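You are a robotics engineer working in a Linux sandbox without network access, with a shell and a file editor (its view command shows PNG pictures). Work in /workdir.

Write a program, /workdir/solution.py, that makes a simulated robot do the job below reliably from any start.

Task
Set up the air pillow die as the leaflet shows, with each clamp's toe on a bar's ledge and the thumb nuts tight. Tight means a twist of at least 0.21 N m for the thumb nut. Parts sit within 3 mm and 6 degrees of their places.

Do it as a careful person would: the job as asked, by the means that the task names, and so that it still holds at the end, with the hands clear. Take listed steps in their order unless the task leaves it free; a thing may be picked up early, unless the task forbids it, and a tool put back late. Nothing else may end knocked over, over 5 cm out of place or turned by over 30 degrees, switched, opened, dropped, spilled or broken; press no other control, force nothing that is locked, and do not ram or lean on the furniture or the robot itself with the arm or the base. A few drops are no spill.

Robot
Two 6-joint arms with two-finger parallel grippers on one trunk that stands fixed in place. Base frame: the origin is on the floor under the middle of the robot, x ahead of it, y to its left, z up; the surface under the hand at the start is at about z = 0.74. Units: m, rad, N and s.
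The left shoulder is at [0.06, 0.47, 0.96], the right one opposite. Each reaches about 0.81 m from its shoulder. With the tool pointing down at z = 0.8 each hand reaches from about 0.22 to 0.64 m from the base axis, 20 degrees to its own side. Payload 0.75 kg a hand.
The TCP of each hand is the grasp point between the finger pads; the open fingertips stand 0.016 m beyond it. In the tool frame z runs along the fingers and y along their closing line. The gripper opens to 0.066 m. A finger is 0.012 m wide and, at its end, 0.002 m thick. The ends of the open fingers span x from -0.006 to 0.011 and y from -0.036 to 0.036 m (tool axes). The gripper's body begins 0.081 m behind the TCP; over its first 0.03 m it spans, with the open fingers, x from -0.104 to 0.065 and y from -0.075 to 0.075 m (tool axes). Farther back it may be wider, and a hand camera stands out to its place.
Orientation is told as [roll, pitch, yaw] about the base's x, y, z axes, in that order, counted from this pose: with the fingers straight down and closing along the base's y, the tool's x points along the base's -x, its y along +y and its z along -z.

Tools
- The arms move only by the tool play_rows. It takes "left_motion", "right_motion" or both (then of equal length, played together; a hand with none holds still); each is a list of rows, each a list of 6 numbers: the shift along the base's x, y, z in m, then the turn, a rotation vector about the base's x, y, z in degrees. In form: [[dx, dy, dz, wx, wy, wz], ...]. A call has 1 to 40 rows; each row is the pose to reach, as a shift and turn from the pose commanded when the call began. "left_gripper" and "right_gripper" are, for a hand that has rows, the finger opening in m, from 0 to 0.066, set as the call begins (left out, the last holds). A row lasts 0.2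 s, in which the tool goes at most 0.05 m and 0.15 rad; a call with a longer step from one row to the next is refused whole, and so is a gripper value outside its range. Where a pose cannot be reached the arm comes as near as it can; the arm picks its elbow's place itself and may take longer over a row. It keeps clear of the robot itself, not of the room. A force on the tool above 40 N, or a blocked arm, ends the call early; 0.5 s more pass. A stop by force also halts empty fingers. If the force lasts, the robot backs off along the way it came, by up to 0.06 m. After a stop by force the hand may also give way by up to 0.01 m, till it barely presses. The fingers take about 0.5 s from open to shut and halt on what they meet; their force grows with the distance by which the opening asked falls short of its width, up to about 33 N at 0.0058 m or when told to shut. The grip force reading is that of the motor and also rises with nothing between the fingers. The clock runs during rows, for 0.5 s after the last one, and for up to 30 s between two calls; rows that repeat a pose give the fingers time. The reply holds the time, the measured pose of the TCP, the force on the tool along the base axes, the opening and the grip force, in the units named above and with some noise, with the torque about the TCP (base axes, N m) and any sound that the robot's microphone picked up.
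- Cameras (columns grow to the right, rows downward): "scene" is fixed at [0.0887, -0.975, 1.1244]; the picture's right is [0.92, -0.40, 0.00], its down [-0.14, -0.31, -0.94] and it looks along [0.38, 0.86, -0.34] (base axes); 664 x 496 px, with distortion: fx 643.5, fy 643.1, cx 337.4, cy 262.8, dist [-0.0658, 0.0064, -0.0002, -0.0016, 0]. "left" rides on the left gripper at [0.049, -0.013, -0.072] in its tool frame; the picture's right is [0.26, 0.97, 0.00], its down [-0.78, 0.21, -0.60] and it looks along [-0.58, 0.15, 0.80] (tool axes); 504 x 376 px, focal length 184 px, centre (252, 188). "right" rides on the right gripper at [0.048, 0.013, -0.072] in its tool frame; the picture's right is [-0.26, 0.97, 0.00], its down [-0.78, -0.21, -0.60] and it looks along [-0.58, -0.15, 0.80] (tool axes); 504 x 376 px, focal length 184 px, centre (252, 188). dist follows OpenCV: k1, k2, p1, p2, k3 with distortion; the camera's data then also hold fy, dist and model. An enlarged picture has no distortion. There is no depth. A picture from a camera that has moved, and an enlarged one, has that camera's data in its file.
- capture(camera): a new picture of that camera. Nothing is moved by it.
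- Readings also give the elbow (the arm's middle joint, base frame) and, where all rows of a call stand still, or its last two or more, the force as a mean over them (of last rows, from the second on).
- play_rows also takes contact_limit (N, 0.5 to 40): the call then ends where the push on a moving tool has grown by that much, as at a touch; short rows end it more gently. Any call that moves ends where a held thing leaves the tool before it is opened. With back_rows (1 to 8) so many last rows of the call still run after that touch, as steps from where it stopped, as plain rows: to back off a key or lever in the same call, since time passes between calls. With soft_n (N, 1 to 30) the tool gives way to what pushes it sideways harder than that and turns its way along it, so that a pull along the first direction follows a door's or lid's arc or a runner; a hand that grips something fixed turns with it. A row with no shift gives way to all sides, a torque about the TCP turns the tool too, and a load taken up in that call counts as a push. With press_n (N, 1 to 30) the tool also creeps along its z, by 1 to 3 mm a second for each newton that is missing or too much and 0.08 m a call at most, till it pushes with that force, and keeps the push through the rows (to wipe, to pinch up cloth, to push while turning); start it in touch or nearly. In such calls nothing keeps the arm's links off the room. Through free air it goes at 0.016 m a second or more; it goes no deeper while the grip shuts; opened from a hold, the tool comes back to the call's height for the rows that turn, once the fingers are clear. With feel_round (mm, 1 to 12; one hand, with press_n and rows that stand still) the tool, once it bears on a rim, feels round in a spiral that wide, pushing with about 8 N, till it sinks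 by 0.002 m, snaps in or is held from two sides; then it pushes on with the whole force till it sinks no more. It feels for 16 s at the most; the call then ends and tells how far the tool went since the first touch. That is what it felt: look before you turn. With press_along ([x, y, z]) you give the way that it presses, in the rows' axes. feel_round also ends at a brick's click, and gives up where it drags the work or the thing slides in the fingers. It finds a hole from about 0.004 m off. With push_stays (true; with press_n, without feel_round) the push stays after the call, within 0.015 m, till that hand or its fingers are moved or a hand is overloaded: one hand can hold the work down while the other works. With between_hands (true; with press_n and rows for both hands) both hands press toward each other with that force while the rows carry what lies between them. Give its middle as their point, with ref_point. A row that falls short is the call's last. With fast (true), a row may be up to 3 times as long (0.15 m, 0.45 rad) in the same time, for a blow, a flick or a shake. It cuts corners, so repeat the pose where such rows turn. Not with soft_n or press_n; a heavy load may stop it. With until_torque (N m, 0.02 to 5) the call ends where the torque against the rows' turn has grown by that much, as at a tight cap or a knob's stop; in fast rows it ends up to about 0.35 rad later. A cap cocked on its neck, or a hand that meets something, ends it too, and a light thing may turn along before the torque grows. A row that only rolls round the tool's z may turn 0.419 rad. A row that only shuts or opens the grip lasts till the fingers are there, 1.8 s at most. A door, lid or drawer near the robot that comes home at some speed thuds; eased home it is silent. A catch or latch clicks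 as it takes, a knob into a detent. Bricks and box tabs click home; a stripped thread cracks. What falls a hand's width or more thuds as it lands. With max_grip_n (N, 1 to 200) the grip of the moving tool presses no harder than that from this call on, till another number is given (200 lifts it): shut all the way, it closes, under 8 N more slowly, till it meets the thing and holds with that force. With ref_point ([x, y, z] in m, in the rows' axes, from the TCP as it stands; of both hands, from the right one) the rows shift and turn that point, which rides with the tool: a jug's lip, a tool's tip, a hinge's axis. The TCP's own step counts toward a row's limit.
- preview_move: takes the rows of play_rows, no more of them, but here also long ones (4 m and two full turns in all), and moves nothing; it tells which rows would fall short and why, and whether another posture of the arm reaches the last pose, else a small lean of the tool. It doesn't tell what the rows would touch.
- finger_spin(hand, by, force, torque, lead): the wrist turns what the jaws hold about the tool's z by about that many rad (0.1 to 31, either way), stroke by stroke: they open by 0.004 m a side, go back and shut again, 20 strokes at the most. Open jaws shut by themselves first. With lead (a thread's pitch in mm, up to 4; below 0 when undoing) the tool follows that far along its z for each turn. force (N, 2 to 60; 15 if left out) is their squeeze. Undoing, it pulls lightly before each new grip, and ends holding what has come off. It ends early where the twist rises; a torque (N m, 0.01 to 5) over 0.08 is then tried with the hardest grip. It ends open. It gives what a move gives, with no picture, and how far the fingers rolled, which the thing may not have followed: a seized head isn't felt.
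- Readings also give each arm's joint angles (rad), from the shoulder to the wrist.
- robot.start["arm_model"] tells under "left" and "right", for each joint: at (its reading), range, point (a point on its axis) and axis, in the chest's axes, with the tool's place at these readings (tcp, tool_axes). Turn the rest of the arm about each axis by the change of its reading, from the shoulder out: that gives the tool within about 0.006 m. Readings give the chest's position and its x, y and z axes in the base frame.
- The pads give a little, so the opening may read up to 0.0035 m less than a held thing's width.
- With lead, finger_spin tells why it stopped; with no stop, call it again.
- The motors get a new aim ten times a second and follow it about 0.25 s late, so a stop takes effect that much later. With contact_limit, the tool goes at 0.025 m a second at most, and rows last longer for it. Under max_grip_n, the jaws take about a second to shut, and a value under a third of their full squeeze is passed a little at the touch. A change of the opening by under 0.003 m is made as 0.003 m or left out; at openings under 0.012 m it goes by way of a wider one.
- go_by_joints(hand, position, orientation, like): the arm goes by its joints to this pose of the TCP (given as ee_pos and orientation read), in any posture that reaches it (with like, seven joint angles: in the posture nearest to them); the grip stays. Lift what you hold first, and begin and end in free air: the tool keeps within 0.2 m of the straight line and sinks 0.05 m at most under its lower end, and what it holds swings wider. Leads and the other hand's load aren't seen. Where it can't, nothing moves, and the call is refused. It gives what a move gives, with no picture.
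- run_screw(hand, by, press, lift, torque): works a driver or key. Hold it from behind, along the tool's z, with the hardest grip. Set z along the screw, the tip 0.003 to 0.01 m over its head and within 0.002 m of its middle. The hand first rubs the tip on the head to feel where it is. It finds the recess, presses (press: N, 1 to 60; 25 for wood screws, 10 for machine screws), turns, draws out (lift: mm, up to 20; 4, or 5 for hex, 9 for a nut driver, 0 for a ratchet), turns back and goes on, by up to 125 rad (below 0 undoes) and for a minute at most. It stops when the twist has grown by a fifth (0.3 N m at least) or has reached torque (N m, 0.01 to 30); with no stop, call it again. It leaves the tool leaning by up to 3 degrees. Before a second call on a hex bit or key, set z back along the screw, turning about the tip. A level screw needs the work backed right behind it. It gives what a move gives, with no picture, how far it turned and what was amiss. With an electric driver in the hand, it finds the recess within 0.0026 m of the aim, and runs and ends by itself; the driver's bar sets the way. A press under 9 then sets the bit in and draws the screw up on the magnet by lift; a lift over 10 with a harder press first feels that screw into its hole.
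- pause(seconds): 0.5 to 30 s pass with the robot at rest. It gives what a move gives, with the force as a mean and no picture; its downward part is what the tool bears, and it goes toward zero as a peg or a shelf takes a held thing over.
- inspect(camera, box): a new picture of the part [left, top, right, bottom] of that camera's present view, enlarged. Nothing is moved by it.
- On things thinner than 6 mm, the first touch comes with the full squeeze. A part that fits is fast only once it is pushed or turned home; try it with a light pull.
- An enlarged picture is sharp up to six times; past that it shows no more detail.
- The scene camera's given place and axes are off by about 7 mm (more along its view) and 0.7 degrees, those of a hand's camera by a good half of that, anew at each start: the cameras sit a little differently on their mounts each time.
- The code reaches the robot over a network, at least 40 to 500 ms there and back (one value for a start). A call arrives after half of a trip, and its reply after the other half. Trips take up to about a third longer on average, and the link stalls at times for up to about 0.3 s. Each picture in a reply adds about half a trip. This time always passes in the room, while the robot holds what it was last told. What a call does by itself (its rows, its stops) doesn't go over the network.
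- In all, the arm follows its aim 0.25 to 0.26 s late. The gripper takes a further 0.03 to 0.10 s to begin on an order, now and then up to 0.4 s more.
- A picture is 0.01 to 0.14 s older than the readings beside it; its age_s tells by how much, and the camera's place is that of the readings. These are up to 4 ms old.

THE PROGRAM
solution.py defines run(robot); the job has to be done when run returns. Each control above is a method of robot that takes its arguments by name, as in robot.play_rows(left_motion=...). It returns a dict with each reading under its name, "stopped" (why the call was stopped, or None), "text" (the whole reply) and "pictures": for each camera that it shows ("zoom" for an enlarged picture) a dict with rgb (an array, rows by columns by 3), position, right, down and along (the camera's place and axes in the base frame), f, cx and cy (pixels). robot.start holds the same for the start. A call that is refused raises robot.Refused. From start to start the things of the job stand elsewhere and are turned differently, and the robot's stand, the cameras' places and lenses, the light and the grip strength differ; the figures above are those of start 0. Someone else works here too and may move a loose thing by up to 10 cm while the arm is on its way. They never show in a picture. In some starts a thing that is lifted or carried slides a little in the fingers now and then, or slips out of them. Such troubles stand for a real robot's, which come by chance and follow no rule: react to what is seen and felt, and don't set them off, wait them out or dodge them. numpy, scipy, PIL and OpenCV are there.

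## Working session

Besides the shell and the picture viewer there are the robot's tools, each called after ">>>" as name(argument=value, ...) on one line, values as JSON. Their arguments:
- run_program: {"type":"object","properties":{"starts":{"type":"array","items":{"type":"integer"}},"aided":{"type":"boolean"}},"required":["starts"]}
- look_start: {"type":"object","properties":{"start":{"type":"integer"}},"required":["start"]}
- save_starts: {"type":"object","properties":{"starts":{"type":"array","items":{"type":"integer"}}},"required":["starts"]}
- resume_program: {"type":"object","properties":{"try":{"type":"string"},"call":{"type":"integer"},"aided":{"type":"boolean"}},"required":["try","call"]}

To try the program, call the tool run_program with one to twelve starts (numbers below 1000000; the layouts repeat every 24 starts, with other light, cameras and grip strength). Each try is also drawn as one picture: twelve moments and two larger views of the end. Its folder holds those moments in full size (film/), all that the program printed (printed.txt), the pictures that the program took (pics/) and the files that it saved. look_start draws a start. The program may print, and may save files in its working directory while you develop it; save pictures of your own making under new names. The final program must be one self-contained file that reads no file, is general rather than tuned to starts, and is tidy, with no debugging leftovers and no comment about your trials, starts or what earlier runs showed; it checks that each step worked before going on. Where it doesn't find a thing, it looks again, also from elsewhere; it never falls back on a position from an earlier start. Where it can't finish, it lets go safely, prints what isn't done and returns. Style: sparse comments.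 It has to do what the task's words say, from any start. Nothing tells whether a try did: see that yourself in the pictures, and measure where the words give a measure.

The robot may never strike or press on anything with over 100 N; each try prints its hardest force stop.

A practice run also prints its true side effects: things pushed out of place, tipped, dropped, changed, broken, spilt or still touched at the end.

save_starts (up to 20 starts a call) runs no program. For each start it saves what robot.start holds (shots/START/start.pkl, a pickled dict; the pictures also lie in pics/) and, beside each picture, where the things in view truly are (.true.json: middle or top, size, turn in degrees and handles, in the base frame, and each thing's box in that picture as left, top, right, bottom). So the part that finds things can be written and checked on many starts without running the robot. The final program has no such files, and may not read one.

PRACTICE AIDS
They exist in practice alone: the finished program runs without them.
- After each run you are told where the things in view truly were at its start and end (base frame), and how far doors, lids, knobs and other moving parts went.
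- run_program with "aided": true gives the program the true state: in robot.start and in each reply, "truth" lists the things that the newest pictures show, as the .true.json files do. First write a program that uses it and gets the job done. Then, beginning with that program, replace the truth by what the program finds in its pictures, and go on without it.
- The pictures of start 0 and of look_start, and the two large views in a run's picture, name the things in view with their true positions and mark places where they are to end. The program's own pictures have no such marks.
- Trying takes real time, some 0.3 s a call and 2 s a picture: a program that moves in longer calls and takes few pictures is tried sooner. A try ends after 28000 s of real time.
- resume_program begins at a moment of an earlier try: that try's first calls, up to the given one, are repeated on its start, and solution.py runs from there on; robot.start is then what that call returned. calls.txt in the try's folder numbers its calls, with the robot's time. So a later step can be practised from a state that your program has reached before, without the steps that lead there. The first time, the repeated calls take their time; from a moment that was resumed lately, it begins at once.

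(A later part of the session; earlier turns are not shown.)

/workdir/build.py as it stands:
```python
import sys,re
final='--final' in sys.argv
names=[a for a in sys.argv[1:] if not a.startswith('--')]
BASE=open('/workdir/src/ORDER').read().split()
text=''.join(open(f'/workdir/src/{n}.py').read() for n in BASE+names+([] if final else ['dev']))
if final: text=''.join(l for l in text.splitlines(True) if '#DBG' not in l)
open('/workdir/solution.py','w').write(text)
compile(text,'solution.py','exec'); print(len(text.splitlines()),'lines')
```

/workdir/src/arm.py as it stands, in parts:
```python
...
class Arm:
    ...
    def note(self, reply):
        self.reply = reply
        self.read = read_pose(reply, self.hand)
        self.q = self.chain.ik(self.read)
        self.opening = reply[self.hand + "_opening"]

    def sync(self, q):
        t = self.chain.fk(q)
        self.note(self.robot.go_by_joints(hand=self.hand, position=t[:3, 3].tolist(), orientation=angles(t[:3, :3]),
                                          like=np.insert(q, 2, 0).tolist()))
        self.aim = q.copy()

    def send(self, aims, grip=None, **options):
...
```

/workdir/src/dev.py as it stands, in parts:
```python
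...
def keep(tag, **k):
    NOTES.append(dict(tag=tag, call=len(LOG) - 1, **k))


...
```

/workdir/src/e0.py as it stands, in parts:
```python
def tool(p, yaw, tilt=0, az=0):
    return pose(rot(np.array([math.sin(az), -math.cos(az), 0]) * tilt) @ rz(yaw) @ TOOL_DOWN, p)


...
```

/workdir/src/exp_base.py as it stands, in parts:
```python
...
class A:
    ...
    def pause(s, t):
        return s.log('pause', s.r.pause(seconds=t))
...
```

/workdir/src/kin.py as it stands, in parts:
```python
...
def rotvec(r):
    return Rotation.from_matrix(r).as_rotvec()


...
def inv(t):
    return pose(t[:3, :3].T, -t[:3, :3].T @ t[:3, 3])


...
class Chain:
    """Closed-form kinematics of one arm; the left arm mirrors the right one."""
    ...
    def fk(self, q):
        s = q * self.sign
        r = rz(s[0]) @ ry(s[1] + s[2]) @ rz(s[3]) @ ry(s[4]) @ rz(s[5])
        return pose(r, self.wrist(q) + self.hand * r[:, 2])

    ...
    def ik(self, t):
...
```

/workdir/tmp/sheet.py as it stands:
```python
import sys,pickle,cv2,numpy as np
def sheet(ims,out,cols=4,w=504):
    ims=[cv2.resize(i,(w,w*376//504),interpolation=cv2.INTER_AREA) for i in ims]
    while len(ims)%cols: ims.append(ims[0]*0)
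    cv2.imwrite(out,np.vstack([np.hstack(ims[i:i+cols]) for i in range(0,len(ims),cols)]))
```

```bash
cd /workdir; cat > tmp/t.py <<'E'
exec(open('/workdir/tmp/lib.py').read())
N=pickle.load(open('runs/009_start9/notes.pkl','rb'))
np.set_printoptions(precision=1,suppress=True,linewidth=220,formatter={'float':lambda x:'%5.1f'%x})
b=N[0]['aim']+.04*np.array([.5, 1, 1, .6, .6, .6])
for n in N:
    print(n['tag'],'%.1f'%n['t'],(n['aim']-b)[:2]*1e3,'q',(n['q']-b)*1e3,'e',(n['q']-n['aim'])*1e3)
E
python tmp/t.py
```

```text
s 2.5 [-20.0 -40.0] q [-17.3 -10.8 -20.1 -25.2 -25.4 -16.0] e [  2.7  29.2  19.9  -1.2  -1.4   8.0]
s 3.2 [-20.0 -40.0] q [-17.3 -10.4 -21.5 -25.2 -24.3 -16.1] e [  2.7  29.6  18.5  -1.2  -0.3   7.9]
s 4.0 [-19.4 -38.8] q [-17.2 -10.1 -23.8 -25.3 -23.3 -16.0] e [  2.1  28.6  15.0  -2.0  -0.1   7.3]
s 4.7 [-18.8 -37.5] q [-17.0 -11.9 -22.8 -25.0 -24.7 -23.9] e [  1.7  25.6  14.7  -2.5  -2.2  -1.4]
s 5.5 [-18.1 -36.3] q [-17.8 -11.9 -23.6 -22.7 -24.1 -25.7] e [  0.3  24.4  12.6  -0.9  -2.4  -3.9]
s 6.3 [-17.5 -35.0] q [-17.4 -11.6 -24.4 -25.4 -23.3 -17.1] e [  0.1  23.4  10.6  -4.4  -2.3   3.9]
s 7.0 [-16.9 -33.8] q [-17.7 -12.1 -24.1 -20.8 -21.4 -18.5] e [ -0.9  21.7   9.6  -0.5  -1.2   1.7]
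s 7.8 [-16.2 -32.5] q [-17.7 -12.2 -24.3 -20.8 -21.2 -18.5] e [ -1.5  20.3   8.2  -1.3  -1.7   1.0]
s 8.5 [-15.6 -31.2] q [-17.9 -12.5 -20.8 -20.3 -19.4 -18.9] e [ -2.3  18.8  10.5  -1.6  -0.7  -0.2]
s 9.3 [-15.0 -30.0] q [-15.2 -12.0 -21.8 -20.1 -15.9 -17.3] e [ -0.2  18.0   8.2  -2.1   2.1   0.7]
s 10.1 [-14.4 -28.8] q [-14.8 -12.0 -21.5 -20.4 -19.1 -16.8] e [ -0.5  16.7   7.3  -3.2  -1.8   0.4]
s 10.8 [-13.8 -27.5] q [-14.7 -12.5 -19.2 -20.3 -19.9 -17.7] e [ -0.9  15.0   8.3  -3.8  -3.4  -1.2]
s 11.7 [-13.1 -26.2] q [-13.9 -11.5 -15.3 -20.0 -20.8 -16.0] e [ -0.8  14.7  11.0  -4.3  -5.1  -0.2]
s 12.4 [-12.5 -25.0] q [-12.8 -11.9 -14.5 -22.3 -20.9 -13.9] e [ -0.3  13.1  10.5  -7.3  -5.9   1.1]
s 13.2 [-11.9 -23.8] q [-13.2 -12.4 -14.2 -14.4 -19.4 -16.9] e [ -1.3  11.3   9.6  -0.1  -5.2  -2.6]
s 13.9 [-11.2 -22.5] q [-13.3 -11.8 -13.9 -14.2 -18.4 -17.0] e [ -2.0  10.7   8.6  -0.7  -4.9  -3.5]
s 14.7 [-10.6 -21.2] q [-11.0 -12.3 -12.8 -17.3 -15.7 -13.3] e [ -0.3   9.0   8.4  -4.6  -2.9  -0.6]
s 15.5 [-10.0 -20.0] q [-11.1 -11.6 -12.4 -14.3  -8.0 -12.9] e [ -1.1   8.4   7.6  -2.3   4.0  -0.9]
s 16.2 [ -9.4 -18.8] q [-10.8 -11.7 -12.2 -14.3  -8.0 -12.6] e [ -1.5   7.1   6.5  -3.0   3.2  -1.4]
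s 17.1 [ -8.8 -17.5] q [-10.6 -12.0 -11.2 -14.7 -12.7 -12.2] e [ -1.8   5.5   6.3  -4.2  -2.2  -1.7]
s 17.9 [ -8.1 -16.2] q [-10.1 -12.2 -10.6 -13.6 -13.3 -12.2] e [ -2.0   4.1   5.7  -3.9  -3.5  -2.4]
s 18.6 [ -7.5 -15.0] q [ -8.2 -11.7  -8.9 -13.4 -13.4 -12.3] e [ -0.7   3.3   6.1  -4.4  -4.4  -3.3]
s 19.4 [ -6.9 -13.8] q [ -6.2  -8.8  -9.2 -12.9 -10.0 -10.5] e [  0.7   4.9   4.5  -4.6  -1.7  -2.3]
s 20.3 [ -6.2 -12.5] q [ -6.3  -8.4  -6.8 -12.6  -9.9 -10.8] e [ -0.1   4.1   5.7  -5.1  -2.4  -3.3]
s 21.1 [ -5.6 -11.2] q [ -5.8  -7.1  -3.7  -9.9  -9.5  -9.5] e [ -0.2   4.2   7.6  -3.2  -2.8  -2.7]
s 21.9 [ -5.0 -10.0] q [ -6.0  -6.2  -1.9  -7.5 -10.3 -10.8] e [ -1.0   3.8   8.1  -1.5  -4.3  -4.8]
s 22.6 [ -4.4  -8.8] q [ -6.1  -5.6  -1.9  -7.4 -10.0 -10.9] e [ -1.7   3.1   6.9  -2.1  -4.7  -5.6]
s 23.4 [ -3.8  -7.5] q [ -5.2   0.6  -1.0  -6.0  -4.1 -10.5] e [ -1.4   8.1   6.5  -1.5   0.4  -6.0]
s 24.1 [ -3.1  -6.2] q [ -3.1   1.3  -1.8  -6.0  -3.9  -8.5] e [  0.0   7.5   4.4  -2.3  -0.2  -4.8]
s 24.9 [ -2.5  -5.0] q [ -2.7   1.1  -1.2  -5.0  -4.5  -6.5] e [ -0.2   6.1   3.8  -2.0  -1.5  -3.5]
s 25.6 [ -1.9  -3.8] q [ -2.4   0.9  -0.1  -5.0  -5.4  -6.3] e [ -0.5   4.7   3.6  -2.7  -3.1  -4.0]
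s 26.4 [ -1.2  -2.5] q [ -1.5   8.1  -0.9  -4.7   0.3   3.5] e [ -0.2  10.6   1.6  -3.2   1.8   5.0]
s 27.2 [ -0.6  -1.2] q [ -1.0   9.2  -1.8  -3.3   1.9   3.4] e [ -0.4  10.5  -0.5  -2.6   2.7   4.2]
s 27.9 [  0.0   0.0] q [ -0.9   7.9   0.6  -3.3   0.9   3.6] e [ -0.9   7.9   0.6  -3.3   0.9   3.6]
s 28.7 [  0.6   1.2] q [ -0.9   7.8   1.6  -3.3   0.0   3.5] e [ -1.5   6.5   0.3  -4.1  -0.7   2.8]
s 29.4 [  1.2   2.5] q [  0.6   9.1   7.0  -2.3   1.2   4.6] e [ -0.6   6.6   4.5  -3.8  -0.3   3.1]
s 30.2 [  1.9   3.8] q [  0.8   9.1   7.0   2.3   2.7   3.8] e [ -1.0   5.4   3.3   0.1   0.5   1.6]
s 31.0 [  2.5   5.0] q [  0.6  10.4   7.7   2.3   0.7   3.5] e [ -1.9   5.4   2.7  -0.7  -2.3   0.5]
s 31.7 [  3.1   6.2] q [  1.9  14.0   9.4   3.2   2.5   3.5] e [ -1.3   7.7   3.2  -0.6  -1.3  -0.3]
s 32.5 [  3.8   7.5] q [  3.2  14.9  10.0   1.4   4.1   4.6] e [ -0.5   7.4   2.5  -3.1  -0.4   0.1]
s 33.2 [  4.4   8.8] q [  2.4  15.2   9.9   5.9   4.5   3.8] e [ -2.0   6.5   1.2   0.7  -0.8  -1.4]
s 34.0 [  5.0  10.0] q [  5.2  15.8  11.2   4.1   5.8   5.4] e [  0.2   5.8   1.2  -1.9  -0.2  -0.6]
s 34.8 [  4.4   8.8] q [  5.6  15.4  12.5   4.0   3.8   5.8] e [  1.2   6.7   3.8  -1.2  -1.4   0.6]
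s 35.5 [  3.8   7.5] q [  4.8  15.8  12.3   6.3   4.5   4.1] e [  1.1   8.3   4.8   1.8  -0.0  -0.4]
s 36.4 [  3.1   6.2] q [  5.4  16.1  12.3   4.4   6.4   6.5] e [  2.3   9.8   6.0   0.7   2.7   2.7]
s 37.1 [  2.5   5.0] q [  4.3  16.0  12.7   6.3   3.9   4.6] e [  1.8  11.0   7.7   3.3   0.9   1.6]
s 37.9 [  1.9   3.8] q [  5.0  15.4  13.4   4.1   4.0   6.1] e [  3.1  11.7   9.6   1.9   1.8   3.9]
s 38.9 [  1.2   2.5] q [  4.1  16.7  11.2  -0.2   7.4   3.1] e [  2.9  14.2   8.7  -1.7   5.9   1.6]
s 39.6 [  0.6   1.2] q [  2.1  15.7  12.5   1.8   4.8   2.3] e [  1.4  14.5  11.2   1.0   4.1   1.5]
s 40.4 [  0.0   0.0] q [  2.0  15.7  12.8   1.2   0.6   0.4] e [  2.0  15.7  12.8   1.2   0.6   0.4]
s 41.1 [ -0.6  -1.2] q [  1.5  15.9  12.0   1.1   0.1   0.0] e [  2.1  17.2  13.3   1.8   0.9   0.8]
s 41.9 [ -1.2  -2.5] q [  0.9  17.0   9.7   1.1   1.4   1.4] e [  2.1  19.5  12.2   2.6   2.9   2.9]
s 42.8 [ -1.9  -3.8] q [  0.8  17.4   2.6   0.9   6.0   1.3] e [  2.6  21.1   6.4   3.1   8.3   3.6]
s 43.5 [ -2.5  -5.0] q [ -0.3  16.2   4.0   0.6   3.9   0.4] e [  2.2  21.2   9.0   3.6   6.9   3.4]
s 44.3 [ -3.1  -6.2] q [ -3.5  15.7   4.1  -0.0  -0.6  -2.5] e [ -0.4  21.9  10.3   3.7   3.1   1.2]
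s 45.0 [ -3.8  -7.5] q [ -3.7  16.0   2.0  -0.0   1.1  -2.7] e [  0.0  23.5   9.5   4.5   5.6   1.8]
s 45.8 [ -4.4  -8.8] q [ -3.9  16.1   0.2  -4.5  -6.9  -5.9] e [  0.5  24.9   9.0   0.7  -1.6  -0.6]
s 46.6 [ -5.0 -10.0] q [ -3.9  16.1  -2.6  -4.2  -1.0  -6.1] e [  1.1  26.1   7.4   1.8   5.0  -0.1]
s 47.3 [ -5.6 -11.2] q [ -3.7  15.9  -3.1  -4.5  -3.3  -5.8] e [  1.9  27.1   8.2   2.2   3.4   1.0]
s 48.1 [ -6.2 -12.5] q [ -6.1  15.8  -4.1  -3.7  -4.3  -7.5] e [  0.1  28.3   8.4   3.8   3.2  -0.0]
s 48.8 [ -6.9 -13.8] q [ -4.9  14.6  -3.8  -9.7  -7.9  -4.6] e [  2.0  28.3  10.0  -1.5   0.3   3.6]
s 49.6 [ -7.5 -15.0] q [ -5.1  14.8  -4.9  -9.7  -7.0  -4.9] e [  2.4  29.8  10.1  -0.7   2.0   4.1]
s 50.4 [ -8.1 -16.2] q [ -5.6  13.6  -5.5  -9.7  -5.3  -5.4] e [  2.5  29.9  10.8   0.0   4.5   4.4]
s 51.1 [ -8.8 -17.5] q [ -5.6  14.0  -7.6  -8.3 -10.7  -6.0] e [  3.1  31.5   9.9   2.2  -0.2   4.5]
s 51.9 [ -9.4 -18.8] q [ -5.7  14.4  -9.1  -8.3  -9.6  -6.0] e [  3.7  33.2   9.7   3.0   1.6   5.2]
s 52.6 [-10.0 -20.0] q [ -8.2  13.2  -8.8  -7.4 -10.8  -7.9] e [  1.8  33.2  11.2   4.6   1.2   4.1]
s 53.4 [-10.6 -21.2] q [ -7.5   9.9 -10.0  -9.1 -13.3 -13.4] e [  3.2  31.2  11.3   3.6  -0.5  -0.7]
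s 54.1 [-11.2 -22.5] q [ -8.5   9.7 -10.3  -9.1 -12.7 -14.5] e [  2.7  32.2  12.2   4.4   0.8  -1.0]
s 54.9 [-11.9 -23.8] q [-11.2   9.4 -14.2  -9.1  -8.6 -17.2] e [  0.7  33.1   9.6   5.2   5.7  -3.0]
s 55.7 [-12.5 -25.0] q [-11.1   6.7 -13.1 -10.0 -16.0 -15.7] e [  1.4  31.7  11.9   5.0  -1.0  -0.7]
s 56.4 [-13.1 -26.2] q [-10.8   6.2 -14.7 -14.2 -11.5 -15.6] e [  2.3  32.4  11.5   1.6   4.3   0.2]
s 57.2 [-13.8 -27.5] q [-11.2   5.6 -14.7 -14.4 -12.9 -15.9] e [  2.5  33.1  12.8   2.1   3.6   0.6]
s 58.0 [-14.4 -28.8] q [-14.2   4.7 -18.5 -13.6 -13.2 -19.2] e [  0.2  33.4  10.2   3.6   4.0  -2.0]
s 58.7 [-15.0 -30.0] q [-14.1   4.6 -19.4 -13.8 -14.2 -19.0] e [  0.9  34.6  10.6   4.2   3.8  -1.0]
s 59.5 [-15.6 -31.2] q [-15.5   4.5 -20.8 -13.9 -13.8 -18.4] e [  0.1  35.8  10.5   4.8   5.0   0.3]
s 60.2 [-16.2 -32.5] q [-15.1   2.2 -22.6 -23.5 -18.0 -17.6] e [  1.2  34.7   9.9  -4.0   1.5   1.9]
s 61.0 [-16.9 -33.8] q [-15.1   2.2 -24.4 -23.5 -16.1 -17.7] e [  1.8  35.9   9.3  -3.2   4.1   2.5]
s 61.8 [-17.5 -35.0] q [-15.3   1.6 -23.8 -22.6 -18.3 -18.3] e [  2.2  36.6  11.2  -1.6   2.7   2.7]
s 62.6 [-18.1 -36.3] q [-15.7   0.8 -28.4 -22.9 -16.8 -18.6] e [  2.4  37.1   7.8  -1.1   4.9   3.1]
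s 63.4 [-18.8 -37.5] q [-15.7  -3.0 -27.4 -22.2 -19.1 -18.8] e [  3.1  34.5  10.1   0.3   3.4   3.7]
s 64.1 [-19.4 -38.8] q [-17.8  -3.9 -28.8 -22.2 -17.9 -21.0] e [  1.6  34.9   9.9   1.1   5.4   2.3]
```

```bash
cd /workdir; cat > src/e4.py <<'E'


def run(robot):
    a = Arm(robot, 'right')
    a.sync(a.chain.ik(tool([.45, -.2, .86], 0.5)))
    def rec(tag): keep(tag, q=a.q, aim=a.aim, raw=a.reply['right_joint angles'], t=a.reply['time_s'], f=a.reply['right_force'], read=a.read)
    base = a.aim.copy()
    w = np.array([.5, 1, 1, .6, .6, .6])
    a.send([base - .03 * w] * 2); a.send([base - .015 * w, base]); rec('s')
    for i in range(12): a.note(robot.pause(seconds=.5)); rec('pause')
    for i in range(14): a.send([a.aim]); rec('zero')
    for i in range(8): a.send([a.aim] * 6); rec('zero6')
    for i in range(14): a.send([a.aim + 1e-4 * (-1) ** i]); rec('tiny')
    for i in range(10): a.send([a.aim + 1e-4 * (-1) ** i], contact_limit=20); rec('tinycl')
    for n, hold in ((2, 0), (2, 4), (10, 0)):
        for i in range(8):
            a.send([base - .03 * w] * 2)
            a.send([base - .03 * w * (1 - (k + 1) / n) for k in range(n)] + [base] * hold); rec('up%d_%d' % (n, hold))
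    a.note(robot.pause(seconds=.5)); rec('pause')
E
python build.py e0 e4; cat > tmp/t.py <<'E'
exec(open('/workdir/tmp/lib.py').read())
N=pickle.load(open('runs/010_start9/notes.pkl','rb'))
np.set_printoptions(precision=1,suppress=True,linewidth=220,formatter={'float':lambda x:'%5.1f'%x})
b=N[0]['aim']; p0=N[0]['read']
for n in N:
    print('%7s'%n['tag'],'%5.1f'%n['t'],'q',(n['q']-b)*1e3,'xyz',(n['read']-p0)[:3,3]*1e3,rotvec(n['read'][:3,:3]@p0[:3,:3].T)*1e3)
E
```

```text
631 lines
```

>>> run_program(starts=[9])

```text
start 9: the program ran to its end; ended at 126 s after 110 calls; force stops 0; side effects: none; picture: runs/010_start9/film.png
truly, at the start (base frame, m): corner electrode middle [0.596, 0.466, 0.756], turned -177.0 degrees; corner electrode middle [0.734, 0.515, 0.756], turned 47.0 degrees; corner electrode middle [0.789, 0.367, 0.756], turned -14.0 degrees; corner electrode middle [0.625, 0.356, 0.756], turned 38.0 degrees; long bar electrode middle [0.716, 0.215, 0.756], turned -30.0 degrees; toe clamp middle [0.56, -0.408, 0.745], turned -32.0 degrees; short bar electrode middle [0.403, 0.427, 0.756], turned 170.0 degrees; toe clamp middle [0.475, -0.179, 0.745], turned -176.0 degrees; long bar electrode middle [0.5, 0.318, 0.756], turned 81.0 degrees; toe clamp middle [0.558, -0.132, 0.745], turned -17.0 degrees; short bar electrode middle [0.428, 0.34, 0.756], turned 172.0 degrees; toe clamp middle [0.486, -0.269, 0.745], turned -111.0 degrees; valve ring electrode middle [0.746, -0.314, 0.753], turned 143.0 degrees; spot electrode middle [0.383, -0.392, 0.753], turned 132.0 degrees; spot electrode middle [0.422, -0.136, 0.753], turned 168.0 degrees; thumb nut middle [0.385, -0.275, 0.747], turned 27.0 degrees
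truly, at the end (base frame, m): corner electrode middle [0.596, 0.466, 0.756], turned -177.0 degrees; corner electrode middle [0.734, 0.515, 0.756], turned 47.0 degrees; corner electrode middle [0.789, 0.367, 0.756], turned -14.0 degrees; corner electrode middle [0.625, 0.356, 0.756], turned 38.0 degrees; long bar electrode middle [0.716, 0.215, 0.756], turned -30.0 degrees; toe clamp middle [0.56, -0.408, 0.745], turned -32.0 degrees; short bar electrode middle [0.403, 0.427, 0.756], turned 170.0 degrees; toe clamp middle [0.475, -0.179, 0.745], turned -176.0 degrees; long bar electrode middle [0.5, 0.318, 0.756], turned 81.0 degrees; toe clamp middle [0.558, -0.132, 0.745], turned -17.0 degrees; short bar electrode middle [0.428, 0.34, 0.756], turned 172.0 degrees; toe clamp middle [0.486, -0.269, 0.745], turned -111.0 degrees; valve ring electrode middle [0.746, -0.314, 0.753], turned 143.0 degrees; spot electrode middle [0.383, -0.392, 0.753], turned 132.0 degrees; spot electrode middle [0.422, -0.136, 0.753], turned 168.0 degrees; thumb nut middle [0.385, -0.275, 0.747], turned 27.0 degrees
calls 111 real 77 cpu 1
```

```bash
cd /workdir; python tmp/t.py
```

```text
      s   3.4 q [ -2.2   4.4   0.8  -2.0  -3.0  -2.3] xyz [  0.0   0.0   0.0] [  0.0   0.0   0.0]
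  pause   4.5 q [ -2.3   5.2   2.3  -1.6  -2.4  -0.6] xyz [ -0.6  -0.4  -0.8] [ -1.4   2.6  -2.0]
  pause   5.5 q [ -2.2   5.0   3.9  -1.6  -3.6  -0.5] xyz [ -0.8  -0.5  -1.1] [ -1.4   2.6  -2.0]
  pause   6.6 q [ -1.9   6.2   3.6  -1.4  -2.6  -0.3] xyz [ -1.1  -0.5  -1.6] [ -2.4   4.4  -2.0]
  pause   7.7 q [ -1.9   5.8   5.0  -1.4  -3.6  -0.3] xyz [ -1.3  -0.6  -1.8] [ -2.4   4.4  -2.0]
  pause   8.7 q [ -2.0   7.0   3.9  -1.2  -1.8  -0.5] xyz [ -1.4  -0.7  -2.1] [ -3.4   6.1  -2.0]
  pause   9.8 q [ -2.5   7.0   4.1  -1.2  -1.9  -1.0] xyz [ -1.3  -0.9  -2.1] [ -3.4   6.1  -2.0]
  pause  10.8 q [ -2.5   6.8   5.1  -1.2  -2.7  -1.0] xyz [ -1.4  -1.0  -2.3] [ -3.4   6.1  -2.0]
  pause  11.9 q [ -2.6   7.7   4.3  -0.9  -0.9  -1.2] xyz [ -1.6  -1.1  -2.5] [ -4.3   7.9  -2.0]
  pause  13.0 q [ -2.0   7.5   5.7  -0.9  -2.1  -0.6] xyz [ -1.9  -1.0  -2.8] [ -4.3   7.9  -2.0]
  pause  14.0 q [ -2.1   7.3   6.5  -0.9  -2.7  -0.7] xyz [ -2.0  -1.1  -2.9] [ -4.3   7.9  -2.0]
  pause  15.1 q [ -2.0   7.9   6.1  -0.8  -1.9  -0.7] xyz [ -2.1  -1.1  -3.1] [ -4.8   8.8  -2.0]
  pause  16.1 q [ -1.9   8.0   6.8  -0.8  -2.6  -0.5] xyz [ -2.2  -1.1  -3.3] [ -4.8   8.8  -2.0]
   zero  16.9 q [ -2.2   7.5   7.3  -0.8  -2.6  -0.9] xyz [ -2.2  -1.3  -3.2] [ -4.8   8.8  -2.0]
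   zero  17.7 q [ -2.2   7.6   7.4  -0.8  -2.9  -0.9] xyz [ -2.2  -1.3  -3.3] [ -4.8   8.8  -2.0]
   zero  18.4 q [ -2.1   7.5   7.9  -0.8  -3.3  -0.8] xyz [ -2.3  -1.3  -3.4] [ -4.8   8.8  -2.0]
   zero  19.2 q [ -2.2   8.7   5.8  -0.6  -0.4  -1.0] xyz [ -2.3  -1.3  -3.4] [ -5.8  10.5  -2.0]
   zero  19.9 q [ -2.1   8.6   6.4  -0.6  -0.9  -0.8] xyz [ -2.4  -1.3  -3.5] [ -5.8  10.5  -2.0]
   zero  20.7 q [ -2.1   8.8   6.5  -0.6  -1.1  -0.8] xyz [ -2.4  -1.3  -3.6] [ -5.8  10.5  -2.0]
   zero  21.5 q [ -2.1   8.5   7.3  -0.6  -1.7  -0.9] xyz [ -2.5  -1.4  -3.7] [ -5.8  10.5  -2.0]
   zero  22.2 q [ -2.3   9.2   7.2  -0.6  -2.3  -1.0] xyz [ -2.4  -1.4  -4.0] [ -5.8  10.5  -2.0]
   zero  23.0 q [ -2.1   9.1   7.7  -0.6  -2.7  -0.9] xyz [ -2.5  -1.4  -4.1] [ -5.8  10.5  -2.0]
   zero  23.7 q [ -2.1   9.1   7.7  -0.6  -2.7  -0.9] xyz [ -2.5  -1.4  -4.1] [ -5.8  10.5  -2.0]
   zero  24.5 q [ -2.1   9.3   7.9  -0.6  -3.0  -0.9] xyz [ -2.5  -1.4  -4.2] [ -5.8  10.5  -2.0]
   zero  25.3 q [ -2.1  10.4   6.3  -0.3  -0.5  -1.0] xyz [ -2.6  -1.4  -4.3] [ -6.7  12.3  -2.0]
   zero  26.0 q [ -2.1  10.5   6.4  -0.3  -0.8  -1.0] xyz [ -2.6  -1.4  -4.4] [ -6.7  12.3  -2.0]
   zero  26.8 q [ -2.0  10.3   6.8  -0.3  -1.0  -0.8] xyz [ -2.7  -1.4  -4.4] [ -6.7  12.3  -2.0]
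  zero6  28.6 q [ -1.6  10.4   7.7  -0.3  -2.0  -0.4] xyz [ -2.9  -1.3  -4.7] [ -6.7  12.3  -2.0]
  zero6  30.3 q [ -1.5  10.3   8.3  -0.3  -2.5  -0.3] xyz [ -3.0  -1.3  -4.8] [ -6.7  12.3  -2.0]
  zero6  32.1 q [ -1.5  10.5   8.4  -0.3  -2.7  -0.3] xyz [ -3.0  -1.3  -4.9] [ -6.7  12.3  -2.0]
  zero6  33.8 q [ -1.4  11.6   6.8  -0.1  -0.3  -0.4] xyz [ -3.1  -1.3  -5.0] [ -7.7  14.0  -2.0]
  zero6  35.6 q [ -1.3  11.5   7.3  -0.1  -0.7  -0.3] xyz [ -3.2  -1.3  -5.1] [ -7.7  14.0  -2.0]
  zero6  37.3 q [ -1.3  11.6   7.4  -0.1  -1.0  -0.3] xyz [ -3.2  -1.3  -5.2] [ -7.7  14.0  -2.0]
  zero6  39.1 q [ -1.7  11.8   6.8  -0.1  -0.5  -0.7] xyz [ -3.0  -1.4  -5.1] [ -7.7  14.0  -2.0]
  zero6  40.9 q [ -1.6  11.7   7.3  -0.1  -0.9  -0.6] xyz [ -3.1  -1.4  -5.2] [ -7.7  14.0  -2.0]
   tiny  41.6 q [ -1.6  11.9   7.4  -0.1  -1.2  -0.6] xyz [ -3.1  -1.4  -5.3] [ -7.7  14.0  -2.0]
   tiny  42.4 q [ -1.6  11.9   7.4  -0.1  -1.2  -0.6] xyz [ -3.1  -1.4  -5.3] [ -7.7  14.0  -2.0]
   tiny  43.1 q [ -1.6  11.9   7.4  -0.1  -1.2  -0.6] xyz [ -3.1  -1.4  -5.3] [ -7.7  14.0  -2.0]
   tiny  43.9 q [ -1.6  12.0   7.5  -0.1  -1.4  -0.6] xyz [ -3.1  -1.4  -5.4] [ -7.7  14.0  -2.0]
   tiny  44.7 q [ -1.5  11.8   7.9  -0.1  -1.6  -0.4] xyz [ -3.2  -1.4  -5.4] [ -7.7  14.0  -2.0]
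   tiny  45.4 q [ -1.5  11.8   7.9  -0.1  -1.6  -0.4] xyz [ -3.2  -1.4  -5.4] [ -7.7  14.0  -2.0]
   tiny  46.2 q [ -1.5  11.8   7.9  -0.1  -1.6  -0.4] xyz [ -3.2  -1.4  -5.4] [ -7.7  14.0  -2.0]
   tiny  47.0 q [ -1.6  12.0   7.5  -0.1  -1.4  -0.6] xyz [ -3.1  -1.4  -5.4] [ -7.7  14.0  -2.0]
   tiny  47.7 q [ -1.4  12.2   7.2  -0.1  -1.3  -0.4] xyz [ -3.1  -1.3  -5.4] [ -7.7  14.0  -2.0]
   tiny  48.5 q [ -1.4  12.2   7.2  -0.1  -1.3  -0.4] xyz [ -3.1  -1.3  -5.4] [ -7.7  14.0  -2.0]
   tiny  49.2 q [ -1.4  12.2   7.2  -0.1  -1.3  -0.4] xyz [ -3.1  -1.3  -5.4] [ -7.7  14.0  -2.0]
   tiny  50.0 q [ -1.4  12.2   7.2  -0.1  -1.3  -0.4] xyz [ -3.1  -1.3  -5.4] [ -7.7  14.0  -2.0]
   tiny  50.8 q [ -1.3  13.0   5.8   0.0   0.3  -0.3] xyz [ -3.1  -1.2  -5.4] [ -8.2  14.9  -2.0]
   tiny  51.5 q [ -1.3  13.1   5.9   0.0   0.0  -0.3] xyz [ -3.1  -1.2  -5.5] [ -8.2  14.9  -2.0]
 tinycl  52.3 q [ -1.3  13.1   5.9   0.0   0.0  -0.3] xyz [ -3.1  -1.2  -5.5] [ -8.2  14.9  -2.0]
 tinycl  53.0 q [ -1.3  13.1   5.9   0.0   0.0  -0.3] xyz [ -3.1  -1.2  -5.5] [ -8.2  14.9  -2.0]
 tinycl  53.8 q [ -1.1  13.3   5.6   0.0   0.2  -0.1] xyz [ -3.1  -1.1  -5.5] [ -8.2  14.9  -2.0]
 tinycl  54.6 q [ -1.1  13.3   5.6   0.0   0.2  -0.1] xyz [ -3.1  -1.1  -5.5] [ -8.2  14.9  -2.0]
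 tinycl  55.3 q [ -1.1  13.3   5.6   0.0   0.2  -0.1] xyz [ -3.1  -1.1  -5.5] [ -8.2  14.9  -2.0]
 tinycl  56.1 q [ -1.1  13.3   5.6   0.0   0.2  -0.1] xyz [ -3.1  -1.1  -5.5] [ -8.2  14.9  -2.0]
 tinycl  56.9 q [ -1.0  13.1   6.1   0.0  -0.0  -0.0] xyz [ -3.2  -1.1  -5.5] [ -8.2  14.9  -2.0]
 tinycl  57.6 q [ -1.0  13.2   6.2   0.0  -0.3  -0.0] xyz [ -3.2  -1.1  -5.6] [ -8.2  14.9  -2.0]
 tinycl  58.4 q [ -1.0  13.2   6.2   0.0  -0.3  -0.0] xyz [ -3.2  -1.1  -5.6] [ -8.2  14.9  -2.0]
 tinycl  59.1 q [ -0.9  12.3   8.9   0.0  -2.1   0.1] xyz [ -3.6  -1.3  -5.9] [ -8.2  14.9  -2.0]
  up2_0  61.1 q [ -3.5   7.1   3.5   0.8  -3.6  -2.8] xyz [ -0.8  -0.7  -2.0] [ -0.6   5.3  -2.0]
  up2_0  63.0 q [  0.7   7.3  -2.8  -2.7   0.8   0.9] xyz [ -0.6   1.1  -0.4] [ -2.3   2.2   0.0]
  up2_0  64.9 q [ -2.1   3.2   2.8  -1.9  -2.9  -0.3] xyz [ -0.5  -0.3   0.0] [ -0.5   0.9  -2.0]
  up2_0  66.8 q [ -3.8   5.2   3.5  -2.0  -6.5  -1.9] xyz [  0.2  -0.8  -1.1] [  0.0   0.0  -2.0]
  up2_0  68.8 q [  0.6   7.8  -2.3  -4.9  -0.0   3.7] xyz [ -0.4   0.7  -0.8] [ -4.1   1.2  -2.0]
  up2_0  70.7 q [ -4.6   6.7   8.2   0.6 -10.0  -5.8] xyz [ -0.7  -1.3  -3.1] [  0.3   3.6  -0.0]
  up2_0  72.6 q [ -3.7   9.3  -6.0  -1.2   5.8  -4.2] xyz [  0.3  -0.5  -0.5] [ -3.4   6.1   0.0]
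  up2_0  74.5 q [ -0.3   9.3   0.3  -3.4  -0.3   0.1] xyz [ -1.1   0.0  -2.2] [ -5.1   5.2   0.0]
  up2_4  77.2 q [  0.0   4.1   3.2  -2.7  -2.0   2.2] xyz [ -1.3   0.2  -0.5] [ -2.3   2.2  -2.0]
  up2_4  79.9 q [ -1.0   4.8  -3.2  -1.6   3.6   0.7] xyz [ -0.4   0.5   0.9] [ -1.4   2.6  -2.0]
  up2_4  82.7 q [ -1.5   5.7   0.7  -3.8  -1.0  -2.8] xyz [ -0.4  -0.3  -0.6] [ -3.2   1.7   2.0]
  up2_4  85.4 q [ -5.0   8.0  -1.1  -3.9  -1.5  -4.3] xyz [  0.9  -1.4  -1.2] [ -3.2   1.7   0.0]
  up2_4  88.1 q [ -1.1   8.6  -0.3  -5.1  -3.8   0.1] xyz [  0.1   0.0  -1.7] [ -3.6   0.3   0.0]
  up2_4  90.8 q [ -3.2   8.3  -0.5   1.0   1.2  -2.6] xyz [ -0.7  -0.4  -1.5] [ -1.6   7.1  -2.0]
  up2_4  93.5 q [  0.2   5.0   0.5  -1.6  -0.3  -2.1] xyz [ -1.1   0.7  -0.2] [ -1.4   2.6   2.0]
  up2_4  96.4 q [  0.3   6.4  -1.9  -1.4   2.7  -0.1] xyz [ -1.1   0.8  -0.2] [ -2.4   4.4   0.0]
 up10_0  99.9 q [ -2.3   3.5   2.7   0.3  -3.2  -5.5] xyz [ -0.6   0.0  -0.1] [  1.3   1.8   2.0]
 up10_0 103.4 q [ -2.5   7.6   0.4  -1.4  -0.8  -2.9] xyz [ -0.5  -0.4  -1.4] [ -2.4   4.4   0.0]
 up10_0 106.9 q [ -0.4   5.5   4.4  -2.7  -4.6   1.7] xyz [ -1.2   0.0  -1.5] [ -2.3   2.2  -2.0]
 up10_0 110.4 q [ -0.2   5.5   4.1  -1.1   0.6  -2.8] xyz [ -2.2  -0.2  -1.4] [ -3.8   7.0   2.0]
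 up10_0 114.0 q [ -2.3   3.5   5.8   0.6  -4.3  -1.5] xyz [ -1.3  -0.4  -0.9] [  0.3   3.6  -2.0]
 up10_0 117.6 q [ -2.9   5.9   5.7  -3.6  -4.1  -0.3] xyz [ -0.9  -1.4  -2.0] [ -4.2   3.4  -2.0]
 up10_0 121.1 q [ -3.2   4.7   4.7   0.4  -6.4   0.7] xyz [ -0.5  -0.4  -1.2] [  1.3   1.8  -5.0]
 up10_0 124.6 q [ -3.9   5.6   3.6   3.0  -2.4  -3.2] xyz [ -1.0  -0.6  -1.3] [  1.1   6.3  -3.0]
  pause 125.7 q [ -1.5   7.0   5.8   1.2  -2.9  -0.1] xyz [ -2.1  -0.4  -2.6] [ -2.1   8.0  -3.0]
```

```bash
cd /workdir; cat > src/e4.py <<'E'


def run(robot):
    a = Arm(robot, 'right')
    a.sync(a.chain.ik(tool([.45, -.2, .86], 0.5)))
    def rec(tag): keep(tag, q=a.q, aim=a.aim, raw=a.reply['right_joint angles'], t=a.reply['time_s'], f=a.reply['right_force'], read=a.read)
    w = np.array([1., 0, 0, 0, 0, 0])
    a.note(robot.pause(seconds=25)); rec('s')
    for step, n in ((.1, 6), (.2, 3), (.2, 10), (.4, 2), (.4, 10), (.8, 1), (.8, 5), (1.6, 1), (1.6, 4)):
        for i in range(9):
            a.send([a.aim + w * step * (k + 1) / 1000 for k in range(n)]); rec('%.1fx%d' % (step, n))
    p = a.robot.capture(camera='right')['pictures']['right']
    print({k: v for k, v in p.items() if k != 'rgb'}); print(a.reply['text'])
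E
python build.py e0 e4; cat > tmp/t.py <<'E'
exec(open('/workdir/tmp/lib.py').read())
N=pickle.load(open('runs/011_start9/notes.pkl','rb'))
st=pickle.load(open('shots/9/start.pkl','rb')); ch=Chain(st['arm_model']['right'],np.array([0,0,.96]))
np.set_printoptions(precision=1,suppress=True,linewidth=220,formatter={'float':lambda x:'%5.1f'%x})
for n in N:
    d=inv(ch.fk(n['aim']))@n['read']
    print('%7s'%n['tag'],'%5.1f'%n['t'],'e',(n['q']-n['aim'])*1e3,'xyz',d[:3,3]*1e3,rotvec(d[:3,:3])*1e3)
E
```

```text
625 lines
```

>>> run_program(starts=[9])

```text
start 9: the program ran to its end; ended at 148 s after 84 calls; force stops 0; side effects: none; picture: runs/011_start9/film.png
truly, at the start (base frame, m): corner electrode middle [0.596, 0.466, 0.756], turned -177.0 degrees; corner electrode middle [0.734, 0.515, 0.756], turned 47.0 degrees; corner electrode middle [0.789, 0.367, 0.756], turned -14.0 degrees; corner electrode middle [0.625, 0.356, 0.756], turned 38.0 degrees; long bar electrode middle [0.716, 0.215, 0.756], turned -30.0 degrees; toe clamp middle [0.56, -0.408, 0.745], turned -32.0 degrees; short bar electrode middle [0.403, 0.427, 0.756], turned 170.0 degrees; toe clamp middle [0.475, -0.179, 0.745], turned -176.0 degrees; long bar electrode middle [0.5, 0.318, 0.756], turned 81.0 degrees; toe clamp middle [0.558, -0.132, 0.745], turned -17.0 degrees; short bar electrode middle [0.428, 0.34, 0.756], turned 172.0 degrees; toe clamp middle [0.486, -0.269, 0.745], turned -111.0 degrees; valve ring electrode middle [0.746, -0.314, 0.753], turned 143.0 degrees; spot electrode middle [0.383, -0.392, 0.753], turned 132.0 degrees; spot electrode middle [0.422, -0.136, 0.753], turned 168.0 degrees; thumb nut middle [0.385, -0.275, 0.747],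 turned 27.0 degrees
truly, at the end (base frame, m): corner electrode middle [0.596, 0.466, 0.756], turned -177.0 degrees; corner electrode middle [0.734, 0.515, 0.756], turned 47.0 degrees; corner electrode middle [0.789, 0.367, 0.756], turned -14.0 degrees; corner electrode middle [0.625, 0.356, 0.756], turned 38.0 degrees; long bar electrode middle [0.716, 0.215, 0.756], turned -30.0 degrees; toe clamp middle [0.56, -0.408, 0.745], turned -32.0 degrees; short bar electrode middle [0.403, 0.427, 0.756], turned 170.0 degrees; toe clamp middle [0.475, -0.179, 0.745], turned -176.0 degrees; long bar electrode middle [0.5, 0.318, 0.756], turned 81.0 degrees; toe clamp middle [0.558, -0.132, 0.745], turned -17.0 degrees; short bar electrode middle [0.428, 0.34, 0.756], turned 172.0 degrees; toe clamp middle [0.486, -0.269, 0.745], turned -111.0 degrees; valve ring electrode middle [0.746, -0.314, 0.753], turned 143.0 degrees; spot electrode middle [0.383, -0.392, 0.753], turned 132.0 degrees; spot electrode middle [0.422, -0.136, 0.753], turned 168.0 degrees; thumb nut middle [0.385, -0.275, 0.747], turned 27.0 degrees
{'position': array([ 0.35, -0.15,  0.92]), 'right': array([-0.41,  0.91, -0.01]), 'down': array([0.74, 0.34, 0.58]), 'along': array([ 0.53,  0.23, -0.81]), 'f': 183.8, 'cx': 252.0, 'cy': 188.0, 'age_s': 0.134}
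time_s: 148.2
left_ee_pos: [0.2988, 0.1883, 1.084]
left_orientation: [0.007, 0.011, -0.002]
left_force: [-0.1, -0.5, -0.3]
left_wrist_torque: [0.0, 0.0, 0.01]
left_opening: 0.0661
left_finger_force: 0.0
left_joint angles: [0.866, 0.044, 0.0, 1.438, 0.003, 1.67, 0.864]
left_elbow: [0.1071, 0.415, 1.2569]
right_ee_pos: [0.3901, -0.1354, 0.8511]
right_orientation: [-0.002, 0.023, 0.682]
right_force: [-3.7, -3.5, -0.6]
right_wrist_torque: [0.17, -0.06, -0.04]
right_opening: 0.0661
right_finger_force: 0.1
right_joint angles: [0.792, 0.546, 0.0, 1.489, 0.0, 1.129, 0.108]
right_elbow: [0.2049, -0.323, 1.185]
right joints allow a turn about the tool's z of: [2.967, -3.142]
chest position: [-0.0, -0.0002, 0.9602]
chest axes: [[1.0, 0.0, 0.0], [0.0, 1.0, 0.0], [0.0, 0.0, 1.0]]
calls 85 real 83 cpu 1
```

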